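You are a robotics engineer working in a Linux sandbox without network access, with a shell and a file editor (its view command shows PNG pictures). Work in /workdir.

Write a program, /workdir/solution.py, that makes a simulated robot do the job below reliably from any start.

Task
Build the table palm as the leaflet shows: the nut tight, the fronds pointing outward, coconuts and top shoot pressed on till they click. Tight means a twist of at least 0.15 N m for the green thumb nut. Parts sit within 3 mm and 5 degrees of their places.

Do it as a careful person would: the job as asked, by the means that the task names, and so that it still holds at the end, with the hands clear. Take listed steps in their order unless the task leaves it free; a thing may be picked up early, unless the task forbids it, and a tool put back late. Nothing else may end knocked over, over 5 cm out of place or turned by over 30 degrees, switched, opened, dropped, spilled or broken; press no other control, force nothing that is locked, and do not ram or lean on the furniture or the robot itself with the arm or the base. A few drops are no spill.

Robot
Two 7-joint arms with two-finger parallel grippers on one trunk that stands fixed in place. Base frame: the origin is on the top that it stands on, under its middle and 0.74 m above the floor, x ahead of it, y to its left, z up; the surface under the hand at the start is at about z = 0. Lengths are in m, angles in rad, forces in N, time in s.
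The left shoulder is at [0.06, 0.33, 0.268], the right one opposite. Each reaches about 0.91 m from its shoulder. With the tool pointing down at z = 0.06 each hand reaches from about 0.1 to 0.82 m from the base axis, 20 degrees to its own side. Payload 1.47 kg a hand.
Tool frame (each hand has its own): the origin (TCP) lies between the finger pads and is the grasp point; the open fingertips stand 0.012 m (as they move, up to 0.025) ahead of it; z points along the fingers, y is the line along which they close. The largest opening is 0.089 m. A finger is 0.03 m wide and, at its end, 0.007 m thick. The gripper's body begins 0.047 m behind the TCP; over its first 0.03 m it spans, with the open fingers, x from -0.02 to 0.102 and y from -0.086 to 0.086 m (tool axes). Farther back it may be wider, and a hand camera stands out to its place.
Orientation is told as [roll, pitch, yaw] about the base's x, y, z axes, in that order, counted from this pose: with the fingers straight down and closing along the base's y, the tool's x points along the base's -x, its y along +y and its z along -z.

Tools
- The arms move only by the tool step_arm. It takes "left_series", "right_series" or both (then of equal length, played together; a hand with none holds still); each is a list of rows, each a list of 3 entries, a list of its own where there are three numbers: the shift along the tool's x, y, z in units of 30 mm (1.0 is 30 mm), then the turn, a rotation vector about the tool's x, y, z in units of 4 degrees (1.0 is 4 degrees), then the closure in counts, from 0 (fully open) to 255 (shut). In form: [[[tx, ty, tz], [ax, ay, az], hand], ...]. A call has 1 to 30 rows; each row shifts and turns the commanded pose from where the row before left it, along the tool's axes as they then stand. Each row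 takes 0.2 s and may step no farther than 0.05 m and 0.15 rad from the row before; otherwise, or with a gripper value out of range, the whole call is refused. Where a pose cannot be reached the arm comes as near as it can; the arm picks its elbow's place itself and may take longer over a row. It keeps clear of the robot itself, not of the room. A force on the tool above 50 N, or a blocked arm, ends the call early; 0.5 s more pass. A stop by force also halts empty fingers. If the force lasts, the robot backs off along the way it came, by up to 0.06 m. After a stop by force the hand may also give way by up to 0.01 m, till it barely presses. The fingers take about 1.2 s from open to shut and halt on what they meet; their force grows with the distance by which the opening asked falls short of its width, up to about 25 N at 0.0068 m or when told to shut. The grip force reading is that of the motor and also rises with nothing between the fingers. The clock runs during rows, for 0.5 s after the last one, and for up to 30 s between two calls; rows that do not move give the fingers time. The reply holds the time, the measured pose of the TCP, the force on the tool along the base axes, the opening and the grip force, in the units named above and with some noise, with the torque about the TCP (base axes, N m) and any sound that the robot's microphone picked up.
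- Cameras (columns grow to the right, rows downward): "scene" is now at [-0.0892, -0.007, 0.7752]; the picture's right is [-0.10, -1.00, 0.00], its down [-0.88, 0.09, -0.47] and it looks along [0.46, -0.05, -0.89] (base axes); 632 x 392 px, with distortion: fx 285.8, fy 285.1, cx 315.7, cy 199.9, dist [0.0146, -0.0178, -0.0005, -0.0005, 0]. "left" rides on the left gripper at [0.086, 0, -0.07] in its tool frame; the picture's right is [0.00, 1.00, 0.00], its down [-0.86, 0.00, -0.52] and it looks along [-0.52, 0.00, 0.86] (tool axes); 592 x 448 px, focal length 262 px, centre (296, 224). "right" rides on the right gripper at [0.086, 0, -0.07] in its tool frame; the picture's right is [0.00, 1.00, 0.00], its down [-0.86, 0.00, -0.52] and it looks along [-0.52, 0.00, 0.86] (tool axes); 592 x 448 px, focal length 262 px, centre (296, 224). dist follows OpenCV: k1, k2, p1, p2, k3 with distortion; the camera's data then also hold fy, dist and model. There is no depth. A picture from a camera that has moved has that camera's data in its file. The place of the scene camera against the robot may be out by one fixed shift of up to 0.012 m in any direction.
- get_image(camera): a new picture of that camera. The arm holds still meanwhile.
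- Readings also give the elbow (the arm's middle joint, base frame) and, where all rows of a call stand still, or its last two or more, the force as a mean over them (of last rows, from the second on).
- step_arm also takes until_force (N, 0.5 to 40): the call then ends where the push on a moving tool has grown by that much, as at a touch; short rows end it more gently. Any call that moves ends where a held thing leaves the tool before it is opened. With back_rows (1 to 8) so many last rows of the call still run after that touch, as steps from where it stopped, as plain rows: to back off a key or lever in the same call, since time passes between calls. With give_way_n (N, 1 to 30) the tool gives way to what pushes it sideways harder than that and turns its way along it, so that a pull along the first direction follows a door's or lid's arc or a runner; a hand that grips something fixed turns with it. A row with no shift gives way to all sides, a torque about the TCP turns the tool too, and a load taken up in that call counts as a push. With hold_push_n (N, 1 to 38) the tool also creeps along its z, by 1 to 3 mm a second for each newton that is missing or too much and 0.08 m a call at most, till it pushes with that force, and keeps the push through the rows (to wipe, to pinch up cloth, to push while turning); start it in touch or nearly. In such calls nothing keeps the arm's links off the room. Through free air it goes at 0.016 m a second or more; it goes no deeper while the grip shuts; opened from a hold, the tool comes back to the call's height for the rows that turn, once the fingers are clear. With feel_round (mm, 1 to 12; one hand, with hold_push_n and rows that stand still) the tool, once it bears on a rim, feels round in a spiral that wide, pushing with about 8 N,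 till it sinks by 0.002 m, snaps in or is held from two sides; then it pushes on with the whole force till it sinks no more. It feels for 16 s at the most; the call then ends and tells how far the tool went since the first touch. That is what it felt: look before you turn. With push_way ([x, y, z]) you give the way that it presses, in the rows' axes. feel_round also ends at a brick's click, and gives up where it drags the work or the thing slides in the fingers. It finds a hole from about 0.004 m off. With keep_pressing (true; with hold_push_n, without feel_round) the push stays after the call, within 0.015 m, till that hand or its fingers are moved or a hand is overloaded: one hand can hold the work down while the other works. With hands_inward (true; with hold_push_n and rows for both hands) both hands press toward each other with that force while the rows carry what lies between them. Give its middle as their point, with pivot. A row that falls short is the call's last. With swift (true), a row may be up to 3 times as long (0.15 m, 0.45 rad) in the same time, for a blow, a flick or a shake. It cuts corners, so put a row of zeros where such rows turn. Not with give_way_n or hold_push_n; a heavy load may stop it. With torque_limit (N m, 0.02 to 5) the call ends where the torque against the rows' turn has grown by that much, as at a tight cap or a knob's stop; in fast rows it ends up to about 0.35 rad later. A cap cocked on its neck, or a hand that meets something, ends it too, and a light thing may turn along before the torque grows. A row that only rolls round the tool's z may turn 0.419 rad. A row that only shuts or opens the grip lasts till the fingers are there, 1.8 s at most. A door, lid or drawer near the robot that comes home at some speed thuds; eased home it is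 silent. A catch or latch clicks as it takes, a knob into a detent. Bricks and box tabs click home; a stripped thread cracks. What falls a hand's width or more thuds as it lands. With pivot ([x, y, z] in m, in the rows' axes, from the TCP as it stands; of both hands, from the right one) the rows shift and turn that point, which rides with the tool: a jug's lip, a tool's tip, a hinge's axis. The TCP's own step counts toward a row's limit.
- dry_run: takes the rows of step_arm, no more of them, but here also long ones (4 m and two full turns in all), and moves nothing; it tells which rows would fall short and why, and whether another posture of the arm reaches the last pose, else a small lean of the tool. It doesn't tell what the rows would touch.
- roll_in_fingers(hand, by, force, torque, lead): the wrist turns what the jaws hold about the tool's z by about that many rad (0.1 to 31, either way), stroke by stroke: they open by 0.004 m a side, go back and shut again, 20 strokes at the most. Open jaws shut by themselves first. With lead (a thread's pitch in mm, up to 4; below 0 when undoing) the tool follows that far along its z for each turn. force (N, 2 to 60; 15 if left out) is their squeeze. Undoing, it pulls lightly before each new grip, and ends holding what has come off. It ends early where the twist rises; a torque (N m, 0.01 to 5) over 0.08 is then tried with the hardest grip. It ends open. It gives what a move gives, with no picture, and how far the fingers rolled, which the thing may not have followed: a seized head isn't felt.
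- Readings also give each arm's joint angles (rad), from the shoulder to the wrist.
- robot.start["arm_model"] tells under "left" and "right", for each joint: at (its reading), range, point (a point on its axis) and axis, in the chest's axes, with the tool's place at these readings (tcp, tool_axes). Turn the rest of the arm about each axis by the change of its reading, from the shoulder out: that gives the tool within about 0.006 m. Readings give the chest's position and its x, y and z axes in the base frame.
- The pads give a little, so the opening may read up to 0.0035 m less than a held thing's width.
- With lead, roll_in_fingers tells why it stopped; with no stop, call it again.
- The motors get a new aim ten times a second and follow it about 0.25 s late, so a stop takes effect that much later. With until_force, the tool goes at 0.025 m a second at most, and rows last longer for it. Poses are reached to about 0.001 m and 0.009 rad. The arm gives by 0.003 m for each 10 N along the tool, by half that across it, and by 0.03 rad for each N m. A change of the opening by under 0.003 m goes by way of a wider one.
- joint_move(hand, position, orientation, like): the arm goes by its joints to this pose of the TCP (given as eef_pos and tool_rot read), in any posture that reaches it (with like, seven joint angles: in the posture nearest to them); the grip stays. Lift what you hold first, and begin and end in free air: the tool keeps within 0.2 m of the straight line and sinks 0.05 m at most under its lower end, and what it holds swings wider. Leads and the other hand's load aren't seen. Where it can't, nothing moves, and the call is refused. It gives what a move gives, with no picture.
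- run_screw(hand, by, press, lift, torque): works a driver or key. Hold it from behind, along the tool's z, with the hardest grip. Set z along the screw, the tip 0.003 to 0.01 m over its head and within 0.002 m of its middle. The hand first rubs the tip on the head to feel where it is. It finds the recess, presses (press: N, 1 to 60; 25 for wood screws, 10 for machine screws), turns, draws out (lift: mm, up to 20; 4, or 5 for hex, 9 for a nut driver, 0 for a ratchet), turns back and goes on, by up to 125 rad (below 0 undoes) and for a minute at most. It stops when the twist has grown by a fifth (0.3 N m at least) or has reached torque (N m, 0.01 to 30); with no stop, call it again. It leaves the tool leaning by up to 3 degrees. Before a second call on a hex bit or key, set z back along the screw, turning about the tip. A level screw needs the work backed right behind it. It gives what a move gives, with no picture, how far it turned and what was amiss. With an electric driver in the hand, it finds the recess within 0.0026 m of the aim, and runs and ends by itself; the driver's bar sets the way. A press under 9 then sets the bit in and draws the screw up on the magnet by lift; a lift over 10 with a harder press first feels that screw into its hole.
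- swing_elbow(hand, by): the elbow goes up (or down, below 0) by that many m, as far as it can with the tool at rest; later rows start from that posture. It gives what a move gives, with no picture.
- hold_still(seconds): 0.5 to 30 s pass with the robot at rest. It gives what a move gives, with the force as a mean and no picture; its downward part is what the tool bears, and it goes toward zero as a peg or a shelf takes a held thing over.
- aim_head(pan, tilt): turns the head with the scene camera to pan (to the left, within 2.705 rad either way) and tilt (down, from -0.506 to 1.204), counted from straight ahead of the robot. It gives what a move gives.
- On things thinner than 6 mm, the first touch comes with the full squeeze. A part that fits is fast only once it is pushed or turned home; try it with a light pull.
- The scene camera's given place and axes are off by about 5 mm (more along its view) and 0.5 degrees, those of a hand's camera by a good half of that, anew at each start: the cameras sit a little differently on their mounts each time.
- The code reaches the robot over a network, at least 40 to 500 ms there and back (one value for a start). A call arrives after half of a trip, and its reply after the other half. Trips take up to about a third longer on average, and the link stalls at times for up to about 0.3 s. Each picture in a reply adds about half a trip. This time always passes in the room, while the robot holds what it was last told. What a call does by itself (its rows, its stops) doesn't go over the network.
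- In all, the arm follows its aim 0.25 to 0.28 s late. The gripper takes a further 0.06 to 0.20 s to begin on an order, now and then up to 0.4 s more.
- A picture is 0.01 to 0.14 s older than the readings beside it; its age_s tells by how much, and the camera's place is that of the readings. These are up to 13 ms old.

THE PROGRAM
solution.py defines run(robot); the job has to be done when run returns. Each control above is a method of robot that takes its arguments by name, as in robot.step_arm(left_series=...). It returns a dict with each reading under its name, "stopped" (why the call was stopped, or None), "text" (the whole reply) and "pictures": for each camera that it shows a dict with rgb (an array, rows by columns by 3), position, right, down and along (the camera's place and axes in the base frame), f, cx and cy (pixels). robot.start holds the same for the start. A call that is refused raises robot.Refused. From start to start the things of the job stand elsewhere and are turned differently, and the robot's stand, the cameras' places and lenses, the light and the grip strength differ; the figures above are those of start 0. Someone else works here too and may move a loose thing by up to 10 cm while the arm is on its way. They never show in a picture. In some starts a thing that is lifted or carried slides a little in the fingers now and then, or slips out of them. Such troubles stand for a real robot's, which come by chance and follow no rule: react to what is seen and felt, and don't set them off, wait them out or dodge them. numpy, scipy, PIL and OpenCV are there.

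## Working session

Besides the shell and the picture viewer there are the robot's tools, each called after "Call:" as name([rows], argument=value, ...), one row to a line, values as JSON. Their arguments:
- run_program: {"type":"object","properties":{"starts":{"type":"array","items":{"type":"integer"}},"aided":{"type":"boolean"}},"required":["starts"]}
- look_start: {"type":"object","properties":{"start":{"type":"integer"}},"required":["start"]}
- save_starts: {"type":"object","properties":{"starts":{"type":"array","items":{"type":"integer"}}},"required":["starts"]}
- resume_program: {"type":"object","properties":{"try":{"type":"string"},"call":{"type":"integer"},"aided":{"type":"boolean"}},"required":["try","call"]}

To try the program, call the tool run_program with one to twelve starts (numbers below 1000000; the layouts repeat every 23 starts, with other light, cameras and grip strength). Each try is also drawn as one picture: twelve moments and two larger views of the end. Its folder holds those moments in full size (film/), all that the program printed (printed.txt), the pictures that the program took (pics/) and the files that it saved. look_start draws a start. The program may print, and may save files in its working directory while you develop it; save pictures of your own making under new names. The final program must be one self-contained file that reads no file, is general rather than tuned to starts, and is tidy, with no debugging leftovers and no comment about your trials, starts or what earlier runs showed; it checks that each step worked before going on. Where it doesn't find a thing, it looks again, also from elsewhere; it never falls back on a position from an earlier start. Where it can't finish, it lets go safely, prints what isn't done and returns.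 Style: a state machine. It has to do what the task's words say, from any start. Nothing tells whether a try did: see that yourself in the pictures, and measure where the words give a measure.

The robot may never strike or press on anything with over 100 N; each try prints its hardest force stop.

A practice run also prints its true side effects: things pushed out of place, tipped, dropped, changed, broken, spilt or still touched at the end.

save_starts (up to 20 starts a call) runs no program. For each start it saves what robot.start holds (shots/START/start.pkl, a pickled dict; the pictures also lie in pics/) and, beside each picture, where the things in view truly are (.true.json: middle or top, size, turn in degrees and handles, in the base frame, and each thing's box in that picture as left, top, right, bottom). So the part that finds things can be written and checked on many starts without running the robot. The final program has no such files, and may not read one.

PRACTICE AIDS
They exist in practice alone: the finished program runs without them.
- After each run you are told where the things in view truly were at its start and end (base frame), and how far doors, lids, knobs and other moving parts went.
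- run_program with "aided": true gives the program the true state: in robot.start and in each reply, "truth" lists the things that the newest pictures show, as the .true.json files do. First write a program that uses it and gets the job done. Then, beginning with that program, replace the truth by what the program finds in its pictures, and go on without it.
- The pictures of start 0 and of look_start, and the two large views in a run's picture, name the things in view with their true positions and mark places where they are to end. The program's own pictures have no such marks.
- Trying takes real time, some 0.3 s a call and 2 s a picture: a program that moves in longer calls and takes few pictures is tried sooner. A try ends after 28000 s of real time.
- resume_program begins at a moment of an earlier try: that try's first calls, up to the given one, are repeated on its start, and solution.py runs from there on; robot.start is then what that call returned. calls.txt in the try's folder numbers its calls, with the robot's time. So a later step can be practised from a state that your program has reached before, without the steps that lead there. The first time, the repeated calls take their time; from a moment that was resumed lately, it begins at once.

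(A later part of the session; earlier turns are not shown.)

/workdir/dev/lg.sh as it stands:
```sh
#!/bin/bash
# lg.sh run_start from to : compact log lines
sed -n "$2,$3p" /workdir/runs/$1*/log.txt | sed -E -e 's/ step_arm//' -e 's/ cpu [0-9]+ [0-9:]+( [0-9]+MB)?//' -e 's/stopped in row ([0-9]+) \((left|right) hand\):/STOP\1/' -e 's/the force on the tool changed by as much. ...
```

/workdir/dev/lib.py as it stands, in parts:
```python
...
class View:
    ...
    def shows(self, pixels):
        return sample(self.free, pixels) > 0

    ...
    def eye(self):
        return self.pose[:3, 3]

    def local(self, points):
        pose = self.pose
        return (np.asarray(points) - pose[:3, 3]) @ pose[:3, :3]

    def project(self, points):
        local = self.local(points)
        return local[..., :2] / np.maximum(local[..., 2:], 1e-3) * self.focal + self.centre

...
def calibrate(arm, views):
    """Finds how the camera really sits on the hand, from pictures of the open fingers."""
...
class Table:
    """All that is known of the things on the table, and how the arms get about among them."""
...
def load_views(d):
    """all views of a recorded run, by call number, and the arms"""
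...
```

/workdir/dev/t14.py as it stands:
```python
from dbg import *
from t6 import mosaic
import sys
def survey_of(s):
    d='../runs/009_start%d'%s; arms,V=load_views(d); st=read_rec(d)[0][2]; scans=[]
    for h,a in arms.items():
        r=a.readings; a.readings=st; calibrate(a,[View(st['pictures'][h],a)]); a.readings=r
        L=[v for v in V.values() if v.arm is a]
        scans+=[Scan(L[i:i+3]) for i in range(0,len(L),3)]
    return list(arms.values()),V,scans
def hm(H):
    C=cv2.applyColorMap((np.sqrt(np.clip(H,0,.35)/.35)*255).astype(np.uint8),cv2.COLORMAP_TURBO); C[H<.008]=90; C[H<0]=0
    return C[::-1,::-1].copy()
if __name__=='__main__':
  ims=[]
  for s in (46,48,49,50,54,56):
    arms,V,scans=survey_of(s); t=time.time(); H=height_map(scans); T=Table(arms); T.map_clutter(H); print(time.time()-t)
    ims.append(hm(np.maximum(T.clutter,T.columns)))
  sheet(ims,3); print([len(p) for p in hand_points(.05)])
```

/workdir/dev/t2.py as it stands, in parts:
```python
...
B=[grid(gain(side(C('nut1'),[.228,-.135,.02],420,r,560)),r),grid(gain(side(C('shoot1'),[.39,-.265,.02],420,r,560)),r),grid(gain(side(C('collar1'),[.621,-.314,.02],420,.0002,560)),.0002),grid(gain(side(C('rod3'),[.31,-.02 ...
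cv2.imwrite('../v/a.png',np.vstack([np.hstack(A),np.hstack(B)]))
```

```bash
cd /workdir/dev; sed -n 330,600p src/m_job.py
```

```text
        arm.move_by(0.028 * way_up(arm.aim), settle=2)

    # ---- changing the hold

    def put_down(self):
        sag = 1.5 * self.part.shape.radius * self.hold.astray
        self.travel(self.arm, shift(z=0.025 + sag) @ self.step.tool)
        if not self.hold.astray:
            self.look_at_hold()
        if self.arm.close_in(shift(z=2 * MM) @ self.step.tool, 3):
            self.arm.move_by(-5 * MM * UP, 1 * MM, until_force=2)
        if self.height() > 22 * MM + sag:
            self.table.clutter[footprint(carry(self.step.pose, self.part.shape.corners))] = self.height()
            self.arm.move_by(0.02 * UP)
            raise Setback("something is in the way")
        self.let_go("loose", self.step.pose)
        return self.choose

    def lower(self):
        """With no plan for the held part: sets it down on whatever is under it."""
        self.arm.move_by(-self.arm.aim[2, 3] * UP, 5 * MM, until_force=3)
        self.let_go("loose", self.arm.pose @ inverse(self.hold.pose))
        return self.choose

    def hand_over(self):
        part, step, giver, taker = self.part, self.step, self.arm, self.step.arm
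        self.travel(giver, step.pose @ self.hold.pose)
        self.look_at_hold()
        giver.close_in(step.pose @ self.hold.pose)
        taker.set_gap(step.hold.opening)
        in_the_way = [carry(giver.pose, solid) for solid in hand_solids(giver.gap)]
        try:
            self.travel(taker, step.tool @ shift(z=-FAR_OFF))
            views = [taker.look().without(in_the_way)]
            if spoilt(taker.glide(step.tool @ shift(z=-STAND_OFF), 0.01, settle=2, until_force=5)):
                raise Setback("the hands can't meet")
            views.append(taker.look().without(in_the_way))
            expected = giver.pose @ inverse(self.hold.pose)
            step.pose = refine(part.shape, expected, views, (0.002,) * 3 + (0.04,) * 3, WIDE_REACH)
            dev_show("meet", views, Part(part.shape, step.pose)); log("meet %.2f" % merit(part.shape, step.pose, views), (difference(step.pose, expected) * np.repeat([1000, 1 / DEG], 3)).round(1))  #D
            self.grasp(step)
        except Setback:
            if norm(taker.aim[:3, 3] - step.tool[:3, 3]) < 0.7 * FAR_OFF:
                taker.glide(step.tool @ shift(z=-FAR_OFF))
            raise
        giver.set_gap(min(self.hold.width + WIDE, OPEN))
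        self.arm, self.hold = taker, step.hold
        giver.move_by(-STAND_OFF * giver.aim[:3, 2])
        giver.move_by((STAND_OFF - FAR_OFF) * giver.aim[:3, 2], 0.03)
        self.use(taker)
        self.look_at_hold()
        return self.proceed

    # ---- building a part in

    def height(self):
        """How far the held part is over the place that it goes to."""
        return (self.arm.pose @ inverse(self.hold.pose))[2, 3] - self.step.pose[2, 3]

    def sink_to(self, height, step, force, **options):
        reply = self.arm.move_by((height - self.height()) * UP, step, until_force=force, **options)
        log("  sunk", (difference(self.arm.pose @ inverse(self.hold.pose), self.step.pose) * 1000).round(1))  #D
        if not self.hold.agrees_with(self.arm.gap):
            raise Setback("the part has left the fingers")
        return reply

    def clicked(self):
        sounds = [word for word in self.arm.heard if word in ("snap", "click", "pop")]
        return bool(sounds) and sounds[-1] != "pop"

    def bring(self):
        """Carries the part over its seat."""
        entry = entry_height(self.part.shape, self.step.pose)
        self.travel(self.arm, shift(z=entry + HOVER) @ self.step.tool)
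        if self.palm_has_moved(self.look_at_hold().without(self.part.solids)):
            self.fruitless += 1
            return self.proceed
        self.arm.heard = []
        if not self.arm.close_in(shift(z=entry + 4 * MM) @ self.step.tool):
            return self.back_out
        return self.enter

    def palm_has_moved(self, view):
        """Checks that the palm stands as it did, and follows it if it has slid or turned."""
        top = keystone(self.table)
        pose = disc_sighting(top.shape, top.pose, [view])
        score, change = merit(top.shape, pose, [view]), difference(pose, top.pose)
        log("target %.2f/%.2f" % (score, merit(top.shape, top.pose, [view])), (change * np.repeat([1000, 1 / DEG], 3)).round(1)); dev_show("target", [view], Part(top.shape, pose))  #D
        if 0 < score < PRESENT and self.palm != "measured":
            self.palm, self.step = "lost", None
            raise Setback("the palm is not where it stood")
        slid = norm(change[:2]) > 3 * MM and score > max(merit(top.shape, top.pose, [view]) + 0.2, 0.3)
        unturned = frame(pose[:3, 3], top.pose[:3, :3])
        spun = (self.part.shape in (COCONUT, FROND) and abs(change[5]) > 2 * DEG and
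                hole_evidence(top.shape, pose, [view]) > max(hole_evidence(top.shape, unturned, [view]) + 0.12, 0.3))
        if slid or spun:
            motion = move_palm(self.table, pose if slid else frame(top.pose[:3, 3], pose[:3, :3]))
            self.seats = motion @ np.array(self.seats)
        self.palm = "seen"
        return slid or spun

    def enter(self):
        """Gets the part onto the rod or into its hole; while it meets the rim, tries again a little aside."""
        shape, arm = self.part.shape, self.arm
        entry = entry_height(shape, self.step.pose)
        inside, depth = entry - (2 * MM if shape is NUT else min(5 * MM, entry / 2)), max(entry - 0.012, -3 * MM)
        log("over seat", (difference(arm.pose @ inverse(self.hold.pose), self.step.pose) * 1000).round(1))  #D
        aside, rim = turn(z=heading(arm.aim[:, 1]) - 90 * DEG), -np.inf
        for number, peck in enumerate(PECKS if self.part.failures else PECKS[:7]):
            if number:
                lifted = shift(z=max(rim, entry) + 3 * MM - self.height()) @ arm.aim
                tool = shift(*carry(aside, (*peck, 0))) @ self.step.tool
                arm.play([lifted, lifted, frame([*tool[:2, 3], lifted[2, 3]], tool[:3, :3])], settle=1)
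            self.sink_to(depth, 1.5 * MM, 4)
            rim = max(rim, self.height())
            if inside < self.height() and (not number or self.height() < rim - 1 * MM):
                self.sink_to(depth, 1.5 * MM, 9)
            if self.height() <= inside:
                log("entered at peck", number, np.round(np.array(peck) * 1000, 1))  #D
                self.palm = "unsure" if number > 2 else self.palm
                return self.screw if shape is NUT else self.seat
        self.palm = "unsure"
        return self.back_out

    def seat(self):
        """Slides the part down and pushes it home."""
        shape, felt = self.part.shape, self.clicked()
        for _ in range(3):
            if self.height() > 9 * MM:
                self.sink_to(6 * MM, 5 * MM, 12, settle=0)
        for force in (4, 10):
            if not felt or self.height() > 1.2 * MM or (shape in CLICKING and not self.clicked()):
                stopped = self.sink_to(-(2 + 0.5 * force) * MM, 1 * MM, force)["stopped"]
                felt = stopped or self.arm.force[2] > 0.7 * force or self.clicked()
        if not felt or self.height() > 3.5 * MM:
            return self.back_out
        self.let_go("built", self.step.pose @ DROOP if shape is FROND else self.step.pose)
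        return self.check

    def back_out(self):
        entry = entry_height(self.part.shape, self.step.pose)
        self.arm.move_by((entry + HOVER - self.height()) * UP, 5 * MM)
        raise Setback("the part did not go in")

    def screw(self):
        """Runs the nut down in strokes with a light grip, then tightens it slowly with the hardest."""
        arm, width = self.arm, self.hold.width
        least, most = twist_range(self.table, arm)
        self.step.kind, turned, resisting = "screw", 0.0, False
        while turned < 80 and self.hold.agrees_with(arm.gap):
            twist = arm.twist
            angle = np.clip(twist - least, 0.3, 1.0 if resisting else 7.0)
            arm.move_by(-(LEAD * angle / (2 * np.pi) + 0.5 * MM) * UP, settle=0)
            reply = arm.roll(angle, 0.04 if resisting else 0.3, torque_limit=1.5 * TIGHT if resisting else 0.1)
            turned += max(twist - arm.twist, 1.0)
            log("  stroke %.2f turned %.1f height %.1f" % (angle, turned, self.height() * 1000))  #D
            if resisting and (reply["stopped"] or abs(reply[arm.side + "_moment"][2]) > 1.2 * TIGHT):
                self.tight = True
                self.let_go("built", self.step.pose)
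                return self.check
            resisting = bool(reply["stopped"]) or (turned > 50 and not resisting)
            level = max(arm.pose[2, 3], self.step.tool[2, 3])
            arm.set_gap(width + NARROW)
            start = min(max(arm.twist, least + 1.0), most) if resisting else most
            arm.roll(arm.twist - start, 0.41, settle=2)
            arm.aim = arm.pose
            arm.close_in(tool_pose((*self.step.pose[:2, 3], level), tool_angles(arm.aim)[0]))
            arm.set_gap(SHUT if resisting else width - 4 * MM)
        raise Setback("the nut does not get tight")

    # ---- checking

    def check(self):
        """Looks whether the part is in its seat."""
        part, clicked = self.part, self.clicked()
        if not in_place(part, sighting(part, [self.arm.look()])) and not self.verify(part):
            return self.choose
        if part.shape in (COLLAR, NUT):
            self.palm = "unsure"
        return self.press if part.shape in CLICKING and not clicked else self.choose

    def verify(self, part):
        """Takes a good look at a part that should be built in; if it isn't, it is loose again."""
        views = self.pictures(part.middle, part.shape.radius, 3, self.arm)
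        pose = sighting(part, views) if views else part.pose
        if in_place(part, pose):
            return True
        if pose is None:
            self.miss(part, part.middle)
        else:
            part.state, part.pose = "loose", pose
        self.palm, self.tight = "unsure", self.tight and part.shape is not NUT
        return False

    def press(self):
        """Presses a part that has not clicked with the shut fingertips."""
        arm, pose = pressing_pose(self.table, self.part)
        self.use(arm)
        arm.set_gap(SHUT)
        self.travel(arm, shift(z=0.02) @ pose)
        arm.heard = []
        arm.close_in(shift(z=4 * MM) @ pose)
        for force in (15, 30):
            if not self.clicked():
                arm.glide(shift(z=-(4 + 0.4 * force) * MM) @ pose, 1.5 * MM, until_force=force)
        arm.glide(shift(z=0.03) @ pose, 5 * MM, settle=2)
        if not self.clicked():
            self.part.state = "loose"
            raise Setback("no click")
        return self.choose

    def inspect(self):
        """Looks the fronds and the top shoot over."""
        views = self.pictures(self.table.those("built", NUT)[0].middle + 0.02 * UP, 0.16, 3, self.arm, 110 * DEG)
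        for part in self.table.those("built", FROND) + self.table.those("built", SHOOT):
            if views and not in_place(part, sighting(part, views)):
                self.verify(part)
        self.inspected = True
        return self.choose

    # ---- setbacks and the end

    def recover(self):
        """Goes on with the part if it is still held; otherwise looks for it."""
        part, step, self.step = self.part, self.step, None
        if step:
            part.failures.append(step)
        if not self.hold:
            return self.choose
        arm = self.arm
        arm.play([arm.aim] * 2, settle=0)
        kind, place = step and step.kind, arm.pose[:3, 3]
        if self.hold.agrees_with(arm.gap) and kind != "screw":
            self.hold.failures += 1
            return self.proceed
        if kind in ("mount", "screw") and norm(place[:2] - step.tool[:2, 3]) < 0.01:
            self.let_go("built", step.pose)
            return self.check
        self.let_go("loose", part.pose)
        self.miss(part, place)
        return self.choose

    def finish(self):
        for arm in self.arms:
            self.table.park(arm)
        return None


def run(robot):
    robot = Recorder(robot)  #D
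    Job(robot).run()
```

```bash
cd /workdir/dev; cat src/j_plan.py
```

```text
# ---------------------------------------------------------------- ways to hold a part

@dataclass(eq=False)
class Grip:
    """Where the fingers close on a shape (mm, degrees): about `centre`, along the y axis as turned by `axes`.

    The fingertips go `depth` past the centre but stay above `floor`; `slides` move them along the tool's x.
    As they close, the fingers may right the part by one of the `rolls`."""
    centre: tuple
    width: float
    floor: float
    tilts: tuple
    slides: tuple = (0,)
    spin_step: float = 15
    depth: float = 6
    mounts: bool = True
    cost: float = 0.0
    axes: np.ndarray = field(default_factory=turn)
    rolls: tuple = (0,)


def carrying(centre, width, spin_step=30, slides=(0,), **more):
    """A grip from any side that serves to move or turn a part, but not to mount it."""
    return Grip(centre, width, 1.8, tuple(range(-180, 180, 15)), slides, spin_step, mounts=False, **more)


LEANING = tuple(range(-30, 61, 10))
HOPELESS = 40  # a cost from which on a plan is only a last resort
GRIPS = {
    **{ring: [Grip((0, 0, 11.4), width, 1.8, (-27, -31, -35, -37, 54), (-9, 3, 6), 30),
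              carrying((0, 0, 11.4), width / np.cos(15 * DEG), 15)]
       for ring, width in zip(RINGS, (50.2, 42.2, 34.8))},
    COLLAR: [Grip((0, 0, 20), 21.6, 11, (0, -12, 12, -24, 24, -34, 45), (-7, 0, 7), depth=8),
             carrying((0, 0, 20), 21.6), carrying((0, 0, 4), 69.6, depth=4)],
    CROWN: [Grip((0, 0, 21), 28, 15.8, (0, -10, 10, -22, 22, -34, 34), (-9, -4, 0, 4, 9)),
            carrying((0, 0, 7), 84.8, cost=2)],
    NUT: [Grip((0, 0, 13), 25.2, 3, (0,), depth=7), carrying((0, 0, 13), 25.2, depth=4)],
    COCONUT: [Grip((0, 0, 16), 20.4, 9.5, LEANING, (-7, 0, 7)), carrying((0, 0, 16), 20.4, 15)],
    SHOOT: [Grip((0, 0, 30), 19, 9, LEANING, (-7, 0, 7), 60, 10), carrying((0, 0, 8), 13.6, 15, (-9, 0, 9)),
            carrying((0, 0, 34), 19, 60, (-9, 0, 9))],
    FROND: [Grip((-1, 0, 31), 5.8, 0, (-32, 32), (-10, 10), 180, 3, rolls=(0, -16, 16)),
            Grip((0, 0, 23), 9.2, 14.5, (-10, 0, 10), (0,), 180, 7, cost=HOPELESS),
            carrying((0, 0, 16), 5.8, 180, (-9, 0, 9), depth=5, rolls=(0, -22, 22)),
            carrying((53, 0, 44.2), 8, 180, axes=turn(y=5 * DEG) @ turn(x=-90 * DEG), cost=0.3, rolls=(0, -20, 20)),
            carrying((53, 0, 42), 31.4, 180, cost=1.5),
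            carrying((0, 0, 18), 15.8, 180, (-9, -5, 5, 9), axes=turn(z=90 * DEG), cost=1.5)]}
UNSEEN_BULK = {FROND: [np.vstack([grid((x,), (-width, width), heights) for x, width, heights in (
    (0, 0.1, (28, 31)), (10, 2.9, (31, 33.5)), (18, 5.3, (34, 38)), (34, 10.2, (40, 43)))]) * MM]}


@dataclass(eq=False)
class Hold:
    """A pose of the tool in a part's frame. Holds of one family differ only by the part's symmetry."""
    grip: Grip
    pose: np.ndarray
    cost: float
    family: tuple
    opening: float = 0.0
    misread: np.ndarray = None
    merit: float = 0.0
    failures: int = 0
    astray: bool = False

    @property
    def width(self):
        return self.grip.width * MM

    @property
    def centre(self):
        return np.multiply(self.grip.centre, MM)

    def agrees_with(self, gap):
        return max(self.width - 7 * MM, 2 * MM) < gap < self.width + 6.5 * MM

    def load(self, shape):
        """Points all over the part, in the tool's frame; if it has gone astray, wherever it may have swung to."""
        centre, points = (carry(inverse(self.pose), points) for points in (self.centre, skin(shape.solids, 0.01)))
        swings = (-70, -35, 0, 35, 70) if self.astray else (0,)
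        return np.vstack([centre + carry(turn(y=swing * DEG), points - centre) for swing in swings])


def holds(grip, lying=None):
    """The ways to apply a grip, the fingertips as deep as its floor and the table under a part `lying` so allow."""
    found, width = [], grip.width * MM
    corners = grid((-0.0155, 0.0155), (-width / 2 - 0.007, width / 2 + 0.007), (0,))
    origin = shift(*np.multiply(grip.centre, MM)) @ grip.axes
    for spun, tilt in itertools.product(np.arange(0, 360, grip.spin_step), grip.tilts):
        centred = origin @ tool_pose((0, 0, 0), spun * DEG, tilt * DEG)
        limits, awkward = [(centred, grip.floor * MM)] if centred[2, 2] < -0.3 else [], 0.0
        if lying is not None:
            world = lying @ centred
            if world[2, 2] > -0.4 or abs(world[2, 1]) > 0.45:
                continue
            limits.append((world, 1.8 * MM))
            awkward = 1.2 * (1 + world[2, 2]) + 3 * abs(world[2, 1])
        for slide in grip.slides:
            ends = corners - (slide * MM, 0, 0)
            depth = min([grip.depth * MM] + [(carry(pose, ends)[:, 2].min() - floor) / -pose[2, 2] for pose, floor in limits])
            if depth > 1.4 * MM:
                cost = grip.cost + 0.25 * (grip.depth - depth / MM) + 0.03 * abs(slide) + awkward
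                family = (grip.centre, grip.mounts, tilt, slide, spun if grip.spin_step == 180 else 0)
                found.append(Hold(grip, centred @ shift(-slide * MM, 0, depth - fingertip(width)), cost, family))
    return found


@lru_cache(maxsize=None)
def shape_points(shape):
    return skin(shape.solids + UNSEEN_BULK.get(shape, []), 2.5 * MM)


def points_of(parts):
    return np.vstack([np.zeros((0, 3))] + [carry(part.pose, shape_points(part.shape)) for part in parts])


def hand_distance(tool, gap, points, way=(0, 0, 0), enough=5 * MM):
    """About how near the hand comes to these points, at this pose and while it moves straight from it by `way`."""
    local = np.float32(tool[:3, :3].T) @ np.float32(points - tool[:3, 3]).T
    nearest = enough
    for solid in hand_solids(round(gap, 4)):
        swept = np.vstack([solid, solid + way @ tool[:3, :3]])
        near = local
        for axis, low, high in zip(range(3), swept.min(0) - enough, swept.max(0) + enough):
            near = near[:, (near[axis] > low) & (near[axis] < high)]
        if near.size:
            faces = ConvexHull(swept).equations
            nearest = min(nearest, (faces[:, :3] @ near + faces[:, 3:]).max(0).min())
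        if nearest < 0:
            break
    return nearest


def fits(shape, hold):
    """Whether the fingers reach the gripped faces without meeting the rest of the part."""
    return hand_distance(hold.pose, hold.width + 1.2 * MM, shape_points(shape)) > 0


def hands_agree(giving, taking):
    """Whether two hands can hold a part together, and each draw straight back from it."""
    if angle_between(giving.pose[:3, 2], taking.pose[:3, 2]) < 55 * DEG:
        return False
    for moving, resting in ((taking, giving), (giving, taking)):
        points = carry(resting.pose, np.vstack(hand_points(round(resting.width, 3))))
        for gap in (moving.width, min(moving.width + WIDE, OPEN)):
            if hand_distance(moving.pose, gap, points, -STAND_OFF * moving.pose[:3, 2]) < 3.5 * MM:
                return False
    return True


# ---------------------------------------------------------------- planning a part's way to its seat

WIDE, NARROW, STAND_OFF, FAR_OFF = 14 * MM, 7 * MM, 40 * MM, 110 * MM
MOST_CHANGES, ROOMY = 3, 8 * MM


def way_up(tool):
    """The steepest way up on which the pads slide along what lies between them."""
    return unit(UP - tool[2, 1] * tool[:3, 1])


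@dataclass(eq=False)
class Step:
    """Take, put down, hand over or mount: by which arm and hold, where the part is then, and what follows."""
    kind: str
    cost: float
    arm: Arm
    hold: Hold
    pose: np.ndarray
    then: "Step" = None
    way_out: np.ndarray = None
    room: float = ROOMY

    @property
    def tool(self):
        return self.pose @ self.hold.pose

    @property
    def length(self):
        return 1 + (self.then.length if self.then else 0)

    def followed_by(self, step):
        self.then, self.cost = step, self.cost + step.cost
        return self

    def repeats(self, other):
        change = difference(self.tool, other.tool)
        return self.arm is other.arm and norm(change[:3]) < 0.03 and norm(change[3:]) < 30 * DEG

    def likeness(self, other):
        return (0.4 * (self.arm is other.arm) + 1.5 * self.repeats(other) + 0.4 * (self.hold.grip is other.hold.grip)
                + 0.8 * (self.hold.family == other.hold.family))


def cheapest(steps):
    return min(filter(None, steps), key=lambda step: step.cost, default=None)


def simplest(plans):
    """The first of the plans that is not hopeless; if all are, the best of them."""
    best = None
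    for plan in plans:
        best = cheapest([best, plan])
        if best and best.cost < HOPELESS:
            break
    return best


class Planner:
    """Finds the steps that bring a part to one of these seats or, with no seats, to a free place on the table."""

    def __init__(self, table, part, seats=()):
        self.table, self.part, self.shape, self.seats = table, part, part.shape, np.array(seats)
        self.others = [other for other in table.parts if other is not part]
        self.built = [other for other in self.others if other.state == "built"]
        self.ground = Relief(table.clutter, table.feet)
        self.loose, self.all = table.relief(part, *self.built), table.relief(part)
        self.known = {}

    def first_step(self):
        return simplest(self.take(self.part.pose, changes) for changes in range(MOST_CHANGES + 1))

    def next_step(self, arm, hold):
        return simplest(self.onward(arm, hold, changes) for changes in range(MOST_CHANGES + 1))

    def ease(self):
        """2 if the part can be taken with room to spare, 1 if only just, 0 if not at all."""
        ease = 0
        for step in self.takes(self.part.pose):
            ease = 1 + (step.room > ROOMY / 2)
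            if ease == 2:
                break
        return ease

    def remembered(self, key, work, *arguments):
            self.known[key] = work(*arguments)

    def burdened(self, step):
        """The step, made dearer by its likeness to those that have failed, and hopeless if it has failed twice."""
        failures = [failed for failed in self.part.failures if failed.kind == step.kind]
        step.cost += sum(map(step.likeness, failures)) + HOPELESS * (sum(map(step.repeats, failures)) // 2)
        return step

    def surroundings(self, pose):
        points = np.vstack([points_of(self.others), skin([TRUNK_PLATE], 0.005)])
        return points[norm(points[:, :2] - pose[:2, 3]) < 0.3]

    def clear_way(self, step, lying):
        """Finds the opening and the way by which the hand gets to the part `lying` so, and out with it."""
        tool, hold, own = step.tool, step.hold, carry(lying, shape_points(self.shape))
        near = self.remembered(lying.tobytes(), self.surroundings, lying)
        gaps = [min(hold.width + play, OPEN) for play in (WIDE, NARROW)]
        ways = STAND_OFF * way_up(tool), -0.05 * tool[:3, 2], -FAR_OFF * tool[:3, 2], FAR_OFF * way_up(tool)
        for (narrow, gap), (number, way) in itertools.product(enumerate(gaps), enumerate(ways)):
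            passed = np.array([shift(*share * way) @ tool for share in np.linspace(0, 1, 5)])
            if (self.ground.hand_clearance(passed, gap).min() > 0
                    and (own[:, 2].min() > 0.04 or self.all.clearance(own + way, 0) > 0)
                    and self.all.hand_clearance(passed[-1:], gap)[0] > 0
                    and hand_distance(tool, gap, own, way) > 1 * MM and hand_distance(tool, gap, near, way) > 1.2 * MM
                    and np.isfinite(self.table.judge(step.arm, passed[-1:], gap, self.all)[0])):
                hold.opening, step.way_out = gap, way
                step.room = hand_distance(tool, gap, near[near[:, 2] > 0.12], way, ROOMY)
                step.cost += 0.8 * narrow + 0.5 * number + 0.1 * ((ROOMY - step.room) / MM) ** 2
                return True
        return False

    def takes(self, lying, mounting_only=False):
        """Yields the ways to take the part `lying` so: the best of each family and arm, best first."""
        options, plugged = [], lying[2, 2] > np.cos(6 * DEG)
        for grip in GRIPS[self.shape]:
            for roll in grip.rolls if grip.mounts or not mounting_only else ():
                centre = shift(*np.multiply(grip.centre, MM))
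                pose = lying @ centre @ turn(x=roll * DEG) @ inverse(centre)
                if roll and (plugged or carry(pose, self.shape.corners)[:, 2].min() < -5 * MM):
                    continue
                applied = [hold for hold in holds(grip, pose) if fits(self.shape, hold)]
                for arm in self.table.arms if applied else ():
                    tools = pose @ np.array([hold.pose for hold in applied])
                    costs = self.table.judge(arm, tools, applied[0].width + NARROW, self.ground)
                    costs += (0.3 if grip.mounts else 0.1) * abs(roll) + 3 * (arm.postures(shift(z=0.2) @ tools)[1] < 0)
                    options += [self.burdened(Step("take", cost + hold.cost, arm, copy.copy(hold), pose))
                                for cost, hold in zip(costs, applied) if np.isfinite(cost)]
        served = set()
        for step in sorted(options, key=lambda option: option.cost):
            if (step.arm, step.hold.family) not in served and self.clear_way(step, lying):
                served.add((step.arm, step.hold.family))
                yield step

    def take(self, pose, changes):
        """The best take from which the part gets there with so many changes of hold."""
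        best, successes = None, 0
        for step in self.takes(pose, len(self.seats) and not changes):
            if best and (step.cost > best.cost + 1 and step.room == ROOMY or successes > (2 if changes else 12)):
                break
            onward = self.remembered((step.arm, step.hold.family, changes), self.onward, step.arm, step.hold, changes)
            if onward:
                best, successes = cheapest([best, step.followed_by(onward)]), successes + 1
        return best

    def onward(self, arm, hold, changes):
        if not len(self.seats):
            return self.put_down(arm, hold)
        if not changes:
            return self.mount(arm, hold) if hold.grip.mounts else None
        return cheapest([self.put_down(arm, hold, changes), self.hand_over(arm, hold, changes)])

    def mount(self, arm, hold):
        tools = self.seats @ hold.pose
        above = shift(z=ROD_TOP + 0.03 - min(self.seats[0][2, 3], 0.17))
        costs = self.table.judge(arm, tools, hold.width + NARROW, self.loose)
        costs = (costs + self.table.judge(arm, above @ tools, hold.width, self.loose)) / 2 + 1.5 * (1 + tools[:, 2, 2])
        if self.shape is FROND:
            leaves = carry(self.seats, FROND.middle)
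            costs += sum(3 * np.maximum(1 - norm(leaves[:, :2] - other.middle[:2]) / 0.16, 0)
                         for other in self.others if other.state == "loose")
        points = self.remembered("built", points_of, self.built)
        steps = [self.burdened(Step("mount", cost, arm, hold, seat)) for cost, seat in zip(costs, self.seats)
                 if np.isfinite(cost)]
        best = None
        for step in sorted(steps, key=lambda option: option.cost):
            if best and best.cost <= step.cost:
                break
            room = hand_distance(step.tool, hold.width, points, 0.03 * UP, 6 * MM)
            if room > 0:
                room = min(room, 1 * MM + hand_distance(step.tool, hold.width + NARROW, points, 0.03 * UP))
            if room > (2 * MM if hold.misread is None else 0.5 * MM):
                step.cost += 0.12 * (6 - room / MM) ** 2
                best = cheapest([best, step])
        return best

    def free_spots(self):
        """Clear places on the table, near the palm but not under its fronds."""
        blocked = (np.maximum(self.all.heights, self.all.columns) > 0) | ~self.table.top
        room = ndimage.distance_transform_edt(~blocked) * CELL - self.shape.radius
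        spots = MAP_CORNER + (np.argwhere(room[::5, ::5] > 0.012) * 5 + 0.5) * CELL
        distances = norm(spots - self.built[0].pose[:2, 3])
        costs = np.abs(distances - 0.27) * np.where(distances < 0.27, 8, 2) + 30 * np.maximum(0.06 - room[cells(spots)], 0)
        costs += sum(15 * np.maximum(0.27 - norm(spots - arm.shoulder[:2]), 0) for arm in self.table.arms)
        chosen = []
        for spot in spots[np.argsort(costs)]:
            if len(chosen) < 6 and all(norm(spot - other) > 0.1 for other in chosen):
                chosen.append(spot)
        return chosen

    def put_down(self, arm, hold, changes=0):
        """Where to put the part down so that it can be taken better; with no `changes`, just anywhere."""
        hand = carry(hold.pose, np.vstack(hand_solids(round(hold.width + NARROW, 4))))
        symmetry = self.shape.period or 15 * DEG
        for rest in self.shape.rests:
            downs = [carry(turn(z=angle), unit(np.array(rest, float))) for angle in np.arange(0, 6.28, symmetry)]
            down = max(downs, key=lambda down: down @ hold.pose[:3, 2] - 3 * abs(down @ hold.pose[:3, 1]))
            lie = self.shape.resting(down)
            if (rest is IN_RACK or down @ hold.pose[:3, 2] < 0.4 or abs(down @ hold.pose[:3, 1]) > 0.45
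                    or carry(lie, hand)[:, 2].min() < 0.8 * MM):
                continue
            for order, spot in enumerate(self.remembered("spots", self.free_spots)):
                poses = np.array([shift(*spot) @ turn(z=yaw * DEG) @ lie for yaw in range(0, 360, 20)])
                costs = self.table.judge(arm, poses @ hold.pose, hold.width + NARROW, self.all) + 0.2 * order
                steps = [self.burdened(Step("put down", cost + 1, arm, hold, pose))
                         for cost, pose in zip(costs, poses) if np.isfinite(cost)]
                for step in sorted(steps, key=lambda option: option.cost)[:3]:
                    if not changes:
                        return step
                    again = self.remembered((step.pose.tobytes(), changes), self.take, step.pose, changes - 1)
                    if again:
                        return step.followed_by(again)
                if steps and (changes > 1 or order > 2):
                    break
        return None

    def hand_over(self, arm, hold, changes):
        if self.shape is COCONUT:
            return None
        other, steps = self.table.other(arm), []
        for taking in self.remembered("in the air", self.holds_in_the_air):
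            if len(steps) < 3 and (taking.grip.mounts or changes > 1) and hands_agree(hold, taking):
                onward = self.remembered((other, taking.family, changes - 1), self.onward, other, taking, changes - 1)
                meeting = onward and self.meeting(arm, hold, taking)
                if meeting:
                    steps.append(self.burdened(meeting.followed_by(onward)))
        return cheapest(steps)

    def holds_in_the_air(self):
        found = []
        for hold in sorted((hold for grip in GRIPS[self.shape] for hold in holds(grip)), key=lambda hold: hold.cost):
            hold.opening = min(hold.width + WIDE, OPEN)
            if fits(self.shape, hold) and hand_distance(hold.pose, hold.opening, shape_points(self.shape),
                                                        -STAND_OFF * hold.pose[:3, 2]) > 1.5 * MM:
                found.append(hold)
        return found

    def meeting(self, arm, giving, taking):
        """Where in the air one arm best holds the part for the other."""
        other, one, two = self.table.other(arm), giving.pose[:3, 2], taking.pose[:3, 2]
        across = unit(one - two)
        between = unit(one + two) if norm(one + two) > 0.1 else unit(np.cross(across, giving.pose[:3, 1] + 0.01))
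        level = frame(axes=Rotation.align_vectors([(0, -arm.outward, 0), (0, 0, -1)], [across, between])[0].as_matrix())
        poses = np.array([shift(*place) @ turn(z=yaw * DEG) @ turn(x=lean * DEG) @ turn(y=swing * DEG) @ level
                          @ shift(*-self.shape.middle)
                          for place in grid((0.3, 0.4, 0.5), (0,), (0.25, 0.36))
                          for yaw in (-30, 0, 30) for lean in (-20, 0, 20) for swing in range(-90, 91, 30)])
        costs = np.zeros(len(poses))
        for back, (hand, hold) in itertools.product((0, FAR_OFF), ((arm, giving), (other, taking))):
            left = np.isfinite(costs)
            if not left.any():
                return None
            tools = poses[left] @ hold.pose @ shift(z=-back)
            costs[left] += self.table.judge(hand, tools, OPEN, self.all) / 2 + 1.5 * np.maximum(tools[:, 2, 2] + 0.4, 0)
            costs[left] += np.where(self.all.hand_clearance(tools, OPEN) < 0.04, np.inf, 0)
        best = costs.argmin()
        if np.isinf(costs[best]):
            return None
        step = Step("hand over", costs[best] + 2 + taking.cost, other, copy.copy(taking), poses[best])
        step.way_out = -STAND_OFF * step.tool[:3, 2]
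        return step
```

```bash
cd /workdir/dev; ls ../runs/027_start182 ../runs/027_start182/pics | head -80; ./lg.sh 027_start182 1 60 160 | head -80; cat t25.py; cat t26.py
```

```text
../runs/027_start182:
calls.txt
ck102.pkl
ck121.pkl
ck122.pkl
ck128.pkl
ck135.pkl
ck151.pkl
ck170.pkl
ck171.pkl
ck176.pkl
ck183.pkl
ck189.pkl
ck195.pkl
ck201.pkl
ck207.pkl
ck213.pkl
ck227.pkl
ck240.pkl
ck252.pkl
ck261.pkl
ck274.pkl
ck289.pkl
ck302.pkl
ck311.pkl
ck60.pkl
ck74.pkl
ck89.pkl
ck90.pkl
ck95.pkl
film
film.png
log.txt
pics
printed.txt
rec.pkl
show
solution.py

../runs/027_start182/pics:
000_left.json
000_left.png
000_right.json
000_right.png
000_scene.json
000_scene.png
002_left.json
002_left.png
003_right.json
003_right.png
007_left.json
007_left.png
008_right.json
008_right.png
010_left.json
010_left.png
011_right.json
011_right.png
014_left.json
014_left.png
015_right.json
015_right.png
017_left.json
017_left.png
018_right.json
018_right.png
021_left.json
021_left.png
022_right.json
022_right.png
024_left.json
024_left.png
025_right.json
025_right.png
028_left.json
028_left.png
029_right.json
029_right.png
031_left.json
031_left.png
== wake call 0
 #1 1.8 l n6 [0.1869 0.71 0.3803] F[0.0 0.0 -0.3] M[0.05 -0.02 0.0] g0.0890/0 r n6 [0.4541 0.0876 0.381] F[-0.2 0.1 0.7] M[-0.01 0.02 0.0] g0.0887/0 
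== survey call 3
 #4 9.9 l n30 [0.272 0.1358 0.38] F[0.1 0.9 0.1] M[0.02 0.03 0.0] g0.0000/20 r n30 [0.269 -0.5842 0.3804] F[0.9 -0.1 1.0] M[0.04 0.01 0.02] g0.0001/17 
 #5 12.1 l n8 [0.2402 0.1145 0.3798] F[0.9 -0.4 0.6] M[0.0 0.02 -0.01] g0.0000/19 r n8 [0.1556 -0.5938 0.3802] F[-0.4 0.7 0.2] M[-0.01 -0.02 0.03] g0.0001/17 
 #8 13.8 l n4 [0.286 0.1539 0.3793] F[-0.8 0.2 0.3] M[0.02 -0.02 0.01] g0.0000/20 r n4 [0.2119 -0.5724 0.3799] F[-0.3 0.8 -0.6] M[0.0 0.0 0.01] g0.0001/17 
 #11 15.8 l n5 [0.278 0.07 0.3798] F[-0.2 0.4 0.8] M[0.01 0.0 0.01] g0.0000/19 r n5 [0.1752 -0.6491 0.3805] F[0.1 0.5 -0.1] M[0.0 -0.01 0.0] g0.0001/18 
 #14 19.3 l n13 [0.3355 0.3784 0.3796] F[-0.4 0.0 0.2] M[0.02 0.0 0.01] g0.0000/19 r n13 [0.3345 -0.3783 0.382] F[-0.7 -0.2 -0.1] M[-0.04 0.01 -0.03] g0.0001/17
 #17 21.0 l n4 [0.3248 0.4375 0.38] F[0.5 0.3 0.0] M[0.02 -0.02 0.02] g0.0000/20 r n4 [0.3445 -0.3188 0.3821] F[-0.4 -0.3 -0.9] M[-0.03 0.0 0.0] g0.0001/16 
 #20 23.0 l n5 [0.3949 0.3881 0.3794] F[0.5 -0.2 1.4] M[-0.01 0.0 0.01] g0.0000/20 r n5 [0.3935 -0.3901 0.3817] F[0.1 0.2 -0.4] M[-0.01 0.0 0.01] g0.0001/17 
 #23 26.6 l n13 [0.1558 0.5935 0.38] F[0.4 -0.3 1.2] M[0.01 0.0 0.02] g0.0000/19 r n13 [0.2386 -0.1155 0.3814] F[-0.6 0.5 0.1] M[0.0 0.0 0.01] g0.0001/17 
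 #26 28.3 l n4 [0.0993 0.6139 0.3792] F[0.1 -0.1 -0.1] M[0.0 0.04 0.01] g0.0000/20 r n4 [0.1937 -0.0772 0.3809] F[0.7 0.4 -0.1] M[-0.01 0.0 0.02] g0.0001/17 
 #29 30.3 l n5 [0.1764 0.6495 0.3804] F[-0.3 0.0 0.0] M[-0.01 0.0 0.01] g0.0000/19 r n5 [0.2779 -0.0696 0.3819] F[-0.4 0.0 -0.1] M[0.01 -0.03 0.0] g0.0001/18 
 #32 33.6 l n12 [0.4422 0.7108 0.3794] F[1.0 0.0 1.1] M[0.07 -0.03 -0.02] g0.0000/19 r n12 [0.4854 0.001 0.3822] F[-0.1 0.7 -0.1] M[0.0 0.01 0.01] g0.0001/17 
 #35 35.4 l n4 [0.3993 0.7541 0.3796] F[-0.5 -1.0 0.2] M[0.04 -0.04 -0.02] g0.0000/19 r n4 [0.4479 0.0485 0.3824] F[-0.2 -0.1 0.1] M[-0.01 0.01 0.01] g0.0001/17
 #38 37.3 l n5 [0.4846 0.7533 0.3796] F[0.0 0.2 -0.8] M[-0.02 0.0 0.03] g0.0000/19 r n5 [0.5325 0.0387 0.3826] F[-0.2 -0.4 -0.1] M[-0.03 0.04 0.0] g0.0001/17 
 #41 41.4 l n16 [0.5987 0.3575 0.379] F[0.0 -0.8 0.3] M[-0.01 0.03 0.02] g0.0000/20 r n16 [0.5989 -0.3586 0.3808] F[0.2 -0.9 0.4] M[0.01 -0.03 0.0] g0.0001/17 
 #44 43.2 l n4 [0.5966 0.417 0.3802] F[-0.5 -1.0 -0.1] M[0.02 0.02 -0.01] g0.0000/19 r n4 [0.6017 -0.2975 0.3805] F[0.5 -0.3 -0.6] M[0.01 0.04 -0.01] g0.0001/17
 #47 45.1 l n5 [0.6597 0.3599 0.3795] F[-0.2 0.7 0.4] M[-0.02 -0.02 0.0] g0.0000/20 r n5 [0.6588 -0.3614 0.3811] F[-0.4 -0.5 -0.5] M[-0.01 0.01 0.05] g0.0001/17
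 #50 49.2 l n16 [0.4852 -0.0028 0.378] F[0.4 -0.1 -0.6] M[0.01 -0.03 0.0] g0.0000/20 r n16 [0.4411 -0.712 0.3795] F[0.1 0.4 0.3] M[-0.01 -0.01 -0.02] g0.0001/17
 #53 51.0 l n4 [0.5227 0.0445 0.3792] F[-0.2 -0.2 0.9] M[0.0 -0.01 0.01] g0.0000/19 r n4 [0.4833 -0.6706 0.3803] F[-0.4 0.0 -0.2] M[-0.01 0.01 -0.04] g0.0001/17
 #56 52.9 l n5 [0.5328 -0.0401 0.3783] F[-0.5 0.5 0.4] M[0.01 -0.01 0.0] g0.0000/20 r n5 [0.4847 -0.7543 0.3803] F[0.8 1.0 -0.3] M[0.01 0.02 0.01] g0.0001/17 
 #59 59.9 l n30 [0.317 0.7309 0.3975] F[-0.4 0.8 0.5] M[0.01 -0.02 0.0] g0.0000/19 r n30 [0.2176 -0.7634 0.4001] F[0.2 0.1 -0.5] M[-0.01 0.0 -0.01] g0.0001/18 
 #60 61.5 l n5 [0.2162 0.7617 0.4006] F[-0.3 -0.8 0.6] M[0.01 0.0 -0.01] g0.0000/19 r n5 [0.2176 -0.7633 0.4002] F[-0.8 -1.0 -1.5] M[0.04 0.02 0.03] g0.0001/17 
found medium ring 1.1 [326. 89. 8.] tilt 0
found small ring 1.09 [203. 4. 8.] tilt 0
found small ring 1.07 [151. 97. 8.] tilt 0
found medium ring 0.89 [167. 294. 8.] tilt 0
found collar 0.83 [ 366. -173. 15.] tilt 0
found frond 0.75 [431. 577. 15.] tilt 12
found frond 0.74 [137. 560. 18.] tilt 11
found crown 0.73 [ 111. -140. 13.] tilt 0
found large ring 0.72 [93. 14. 8.] tilt 0
found frond 0.7 [307. 352. 15.] tilt 11
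found coconut 0.69 [ 211. -106. 14.] tilt 0
found large ring 0.65 [521. -66. 8.] tilt 0
found coconut 0.62 [253. 9. 14.] tilt 0
found frond 0.6 [216. 440. 15.] tilt 11
found base 0.51 [269. 221. 94.] tilt 0
found frond 0.49 [309. 482. 30.] tilt 3
found coconut 0.49 [ 90. 148. 14.] tilt 0
found frond 0.46 [358. 482. 30.] tilt 4
found top shoot 0.39 [270. -77. 22.] tilt 0
== choose call 60
== locate_palm call 60
 #61 95.1 joint_move {'hand': 'right' 'position': [0.26937061781109506 0.03374695649039884 0.40084824517368123] 'orientation': [0.0 0.0 -2.043395743246438] 'lik
 #63 97.8 r n10 [0.2564 0.1852 0.2119] F[0.2 0.1 -0.2] M[0.01 -0.02 0.01] g0.0001/17 
 #66 104.4 r n25 [0.2717 0.2123 0.2475] F[0.4 1.2 -0.4] M[0.0 -0.02 -0.02] g0.0001/17 
 #69 107.7 r n12 [0.2776 0.2209 0.2476] F[0.5 -0.6 0.5] M[0.02 0.0 0.0] g0.0001/17 
 #72 114.6 r n30 [0.2066 0.0636 0.2486] F[0.1 -0.2 -0.1] M[0.0 -0.01 0.0] g0.0001/17 
 #73 117.4 r n11 [0.2606 0.2153 0.2477] F[0.8 0.1 0.1] M[0.0 0.03 -0.04] g0.0001/17 
palm 0.57 [ 1.7 -0.6 -0.4 0. -0.3 0.3]
== choose call 74
== locate large ring call 74
 #76 122.9 r n12 [0.1533 0.026 0.0689] F[-0.1 0.2 0.2] M[0.04 0.0 -0.02] g0.0001/17 
 #79 129.0 r n26 [0.0994 0.0397 0.1282] F[-0.3 0.2 -0.6] M[0.01 0.01 -0.04] g0.0001/17 
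locate 0.54 survey 0.72
== plan large ring call 80
== take large ring call 80
step take:r 2.6 a-37/6 > mount:r 1.4 a-37/6 open 64 at [93. 14. -0.] tool [ 28. -37. -0.] out [0.0266 0.0141 0.0399]
from t14 import *
import pickle
for s in map(int,sys.argv[1:]):
    arms,V,scans=survey_of(s); T=Table(arms); T.map_clutter(scans)
    T.parts=find_parts(scans,KIT,[],T.relief())
    for p in T.parts: p.pose[2,3]-=carry(p.pose,p.shape.corners)[:,2].min()*(p.shape is not FROND or p.pose[2,2]<.99)
    T.map_clutter(scans)
    pickle.dump(([(p.shape.name,p.pose) for p in T.parts],T.clutter),open('/tmp/lay%d.pkl'%s,'wb'))
from lib import *
import lib
SH={k.name:k for k in KIT}
lib.log=lambda *a:None
def load(s):
    rb=Replay(__import__('glob').glob('../runs/0[01][89]_start%d'%s)[0]); J=Job(rb); T=J.table
    P,T.clutter=pickle.load(open('lay/lay%d.pkl'%s,'rb')); T.parts=[Part(SH[n],p,confirmed=True) for n,p in P]; T.top=footprint(np.array([p.middle for p in T.parts]),.04)
    base=T.those('loose',BASE)[0]; base.state='built'; base.pose=shift(*base.pose[:2,3]); J.palm='seen'; J.inspected=True; return J
def nm(q,shape): return '%s:%s%.1f %s%d/%d'%(q.kind[0],q.arm.side[0],q.cost,'abcdef'[GRIPS[shape].index(q.hold.grip)],*q.hold.family[2:4])
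if __name__=='__main__':
  for s in map(int,sys.argv[1:]):
    J=load(s); T=J.table; out=[]; t=time.time()
    for rnd in range(40):
        t1=time.time(); st=J.choose()
        if st.__name__=='survey': out.append('MISSING '+shape_due(T).name); T.parts.append(Part(shape_due(T),free_seats(T,shape_due(T))[0],'built')); continue
        if st.__name__!='locate': break
        p=J.part; shape=p.shape; q=J.step or Planner(T,p,J.seats).first_step(); tl=angle_between(p.pose[:3,2],UP)/DEG
        if not q:
            out.append('%s NONE %s t%d %.0fs'%(shape.name.upper(),(p.middle[:2]*1000).round(),tl,time.time()-t1)); p.pose=J.seats[0]; p.state='built'; continue
        txt=[nm(q,shape)]; c0=q.cost; J.arm=q.arm
        while q and q.kind in('take','hand over') and len(txt)<6:
            p.state='held'; q=Planner(T,p,J.seats).next_step(q.arm,q.hold); txt.append(nm(q,shape) if q else 'LOST')
        if not q: p.pose=J.seats[0]; p.state='built'
        else: p.pose=q.pose; p.state='built' if q.kind=='mount' else 'loose'
        if len(txt)>2 or p.state=='loose' or c0>3.5 or not q: out.append('%s %s t%d %.0fs'%(shape.name[:2],' '.join(txt),tl,time.time()-t1))
    print(s,'%.0fs'%(time.time()-t),st.__name__,' | '.join(out),flush=True)
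```

```bash
cd /workdir/dev; export OMP_NUM_THREADS=1 OPENBLAS_NUM_THREADS=1; cat > w1.py <<'E'
from lib import *
import lib
d='../runs/027_start182'
arms,V=load_views(d)
ks=sorted(V)
T=Table(list(arms.values()))
calibrate(arms['left'],[V[0],V[2]]) if 0 in V else None
print(ks[:45])
tgt=np.array([0.09,0.425,0.01])
ims=[]
for k in ks:
    v=V[k]
    if v.local(tgt)[2]>0.05 and v.shows(v.project(tgt[None])).all():
        u=v.project(tgt); print(k,v.arm.side,u.round(),v.eye.round(3))
        x,y=u.astype(int); im=cv2.copyMakeBorder(v.rgb[...,::-1],60,60,60,60,0)[y:y+120,x:x+120]
        im=cv2.resize(im,None,fx=2,fy=2,interpolation=cv2.INTER_CUBIC); cv2.putText(im,str(k),(3,14),0,.5,(0,255,255),1); ims.append(im)
ims=ims[:24]
while len(ims)%6: ims.append(ims[0]*0)
cv2.imwrite('../v/a.png',np.vstack([np.hstack(ims[i:i+6]) for i in range(0,len(ims),6)]))
E
timeout 300 python3 w1.py
```

```text
[2, 3, 6, 7, 9, 10, 12, 13, 15, 16, 18, 19, 21, 22, 24, 25, 27, 28, 30, 31, 33, 34, 36, 37, 39, 40, 42, 43, 45, 46, 48, 49, 51, 52, 54, 55, 57, 58, 64, 67, 70, 74, 77, 80, 84]
2 left [95. 57.] [0.1   0.71  0.451]
6 left [256. 322.] [0.287 0.059 0.464]
15 left [252. 283.] [0.407 0.391 0.464]
21 left [254. 307.] [0.466 0.401 0.463]
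27 left [325. 261.] [0.124 0.682 0.464]
37 right [ 15. 239.] [0.491 0.081 0.479]
67 right [357. 214.] [0.305 0.11  0.273]
70 right [160. 188.] [0.386 0.221 0.274]
93 right [148. 140.] [0.386 0.219 0.254]
102 right [121. 247.] [0.387 0.22  0.099]
109 left [399. 346.] [ 0.552 -0.165  0.119]
116 left [573. 299.] [ 0.497 -0.179  0.076]
121 left [581. 326.] [ 0.499 -0.179  0.036]
126 left [199. 169.] [0.381 0.189 0.254]
135 left [184. 253.] [0.38  0.191 0.117]
158 left [265. 340.] [0.378 0.03  0.095]
174 left [286. 185.] [0.353 0.138 0.254]
183 left [284. 252.] [0.351 0.14  0.132]
186 left [159. 222.] [0.299 0.294 0.15 ]
189 left [365. 231.] [0.15  0.122 0.194]
192 left [158. 223.] [0.298 0.294 0.15 ]
195 left [363. 232.] [0.148 0.123 0.195]
198 left [158. 223.] [0.298 0.293 0.15 ]
201 left [363. 232.] [0.15  0.122 0.194]
204 left [158. 224.] [0.298 0.293 0.15 ]
207 left [363. 232.] [0.148 0.121 0.194]
210 left [157. 224.] [0.296 0.294 0.15 ]
213 left [363. 232.] [0.149 0.122 0.195]
216 left [157. 222.] [0.297 0.294 0.15 ]
219 left [363. 232.] [0.15  0.122 0.194]
237 right [295.  29.] [0.218 0.202 0.244]
252 right [407.  67.] [0.271 0.271 0.243]
258 right [406.  67.] [0.27  0.272 0.243]
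274 right [406.  66.] [0.271 0.271 0.242]
286 right [406.  62.] [0.272 0.271 0.242]
302 right [405.  66.] [0.272 0.27  0.244]
308 right [404.  66.] [0.271 0.272 0.243]
```

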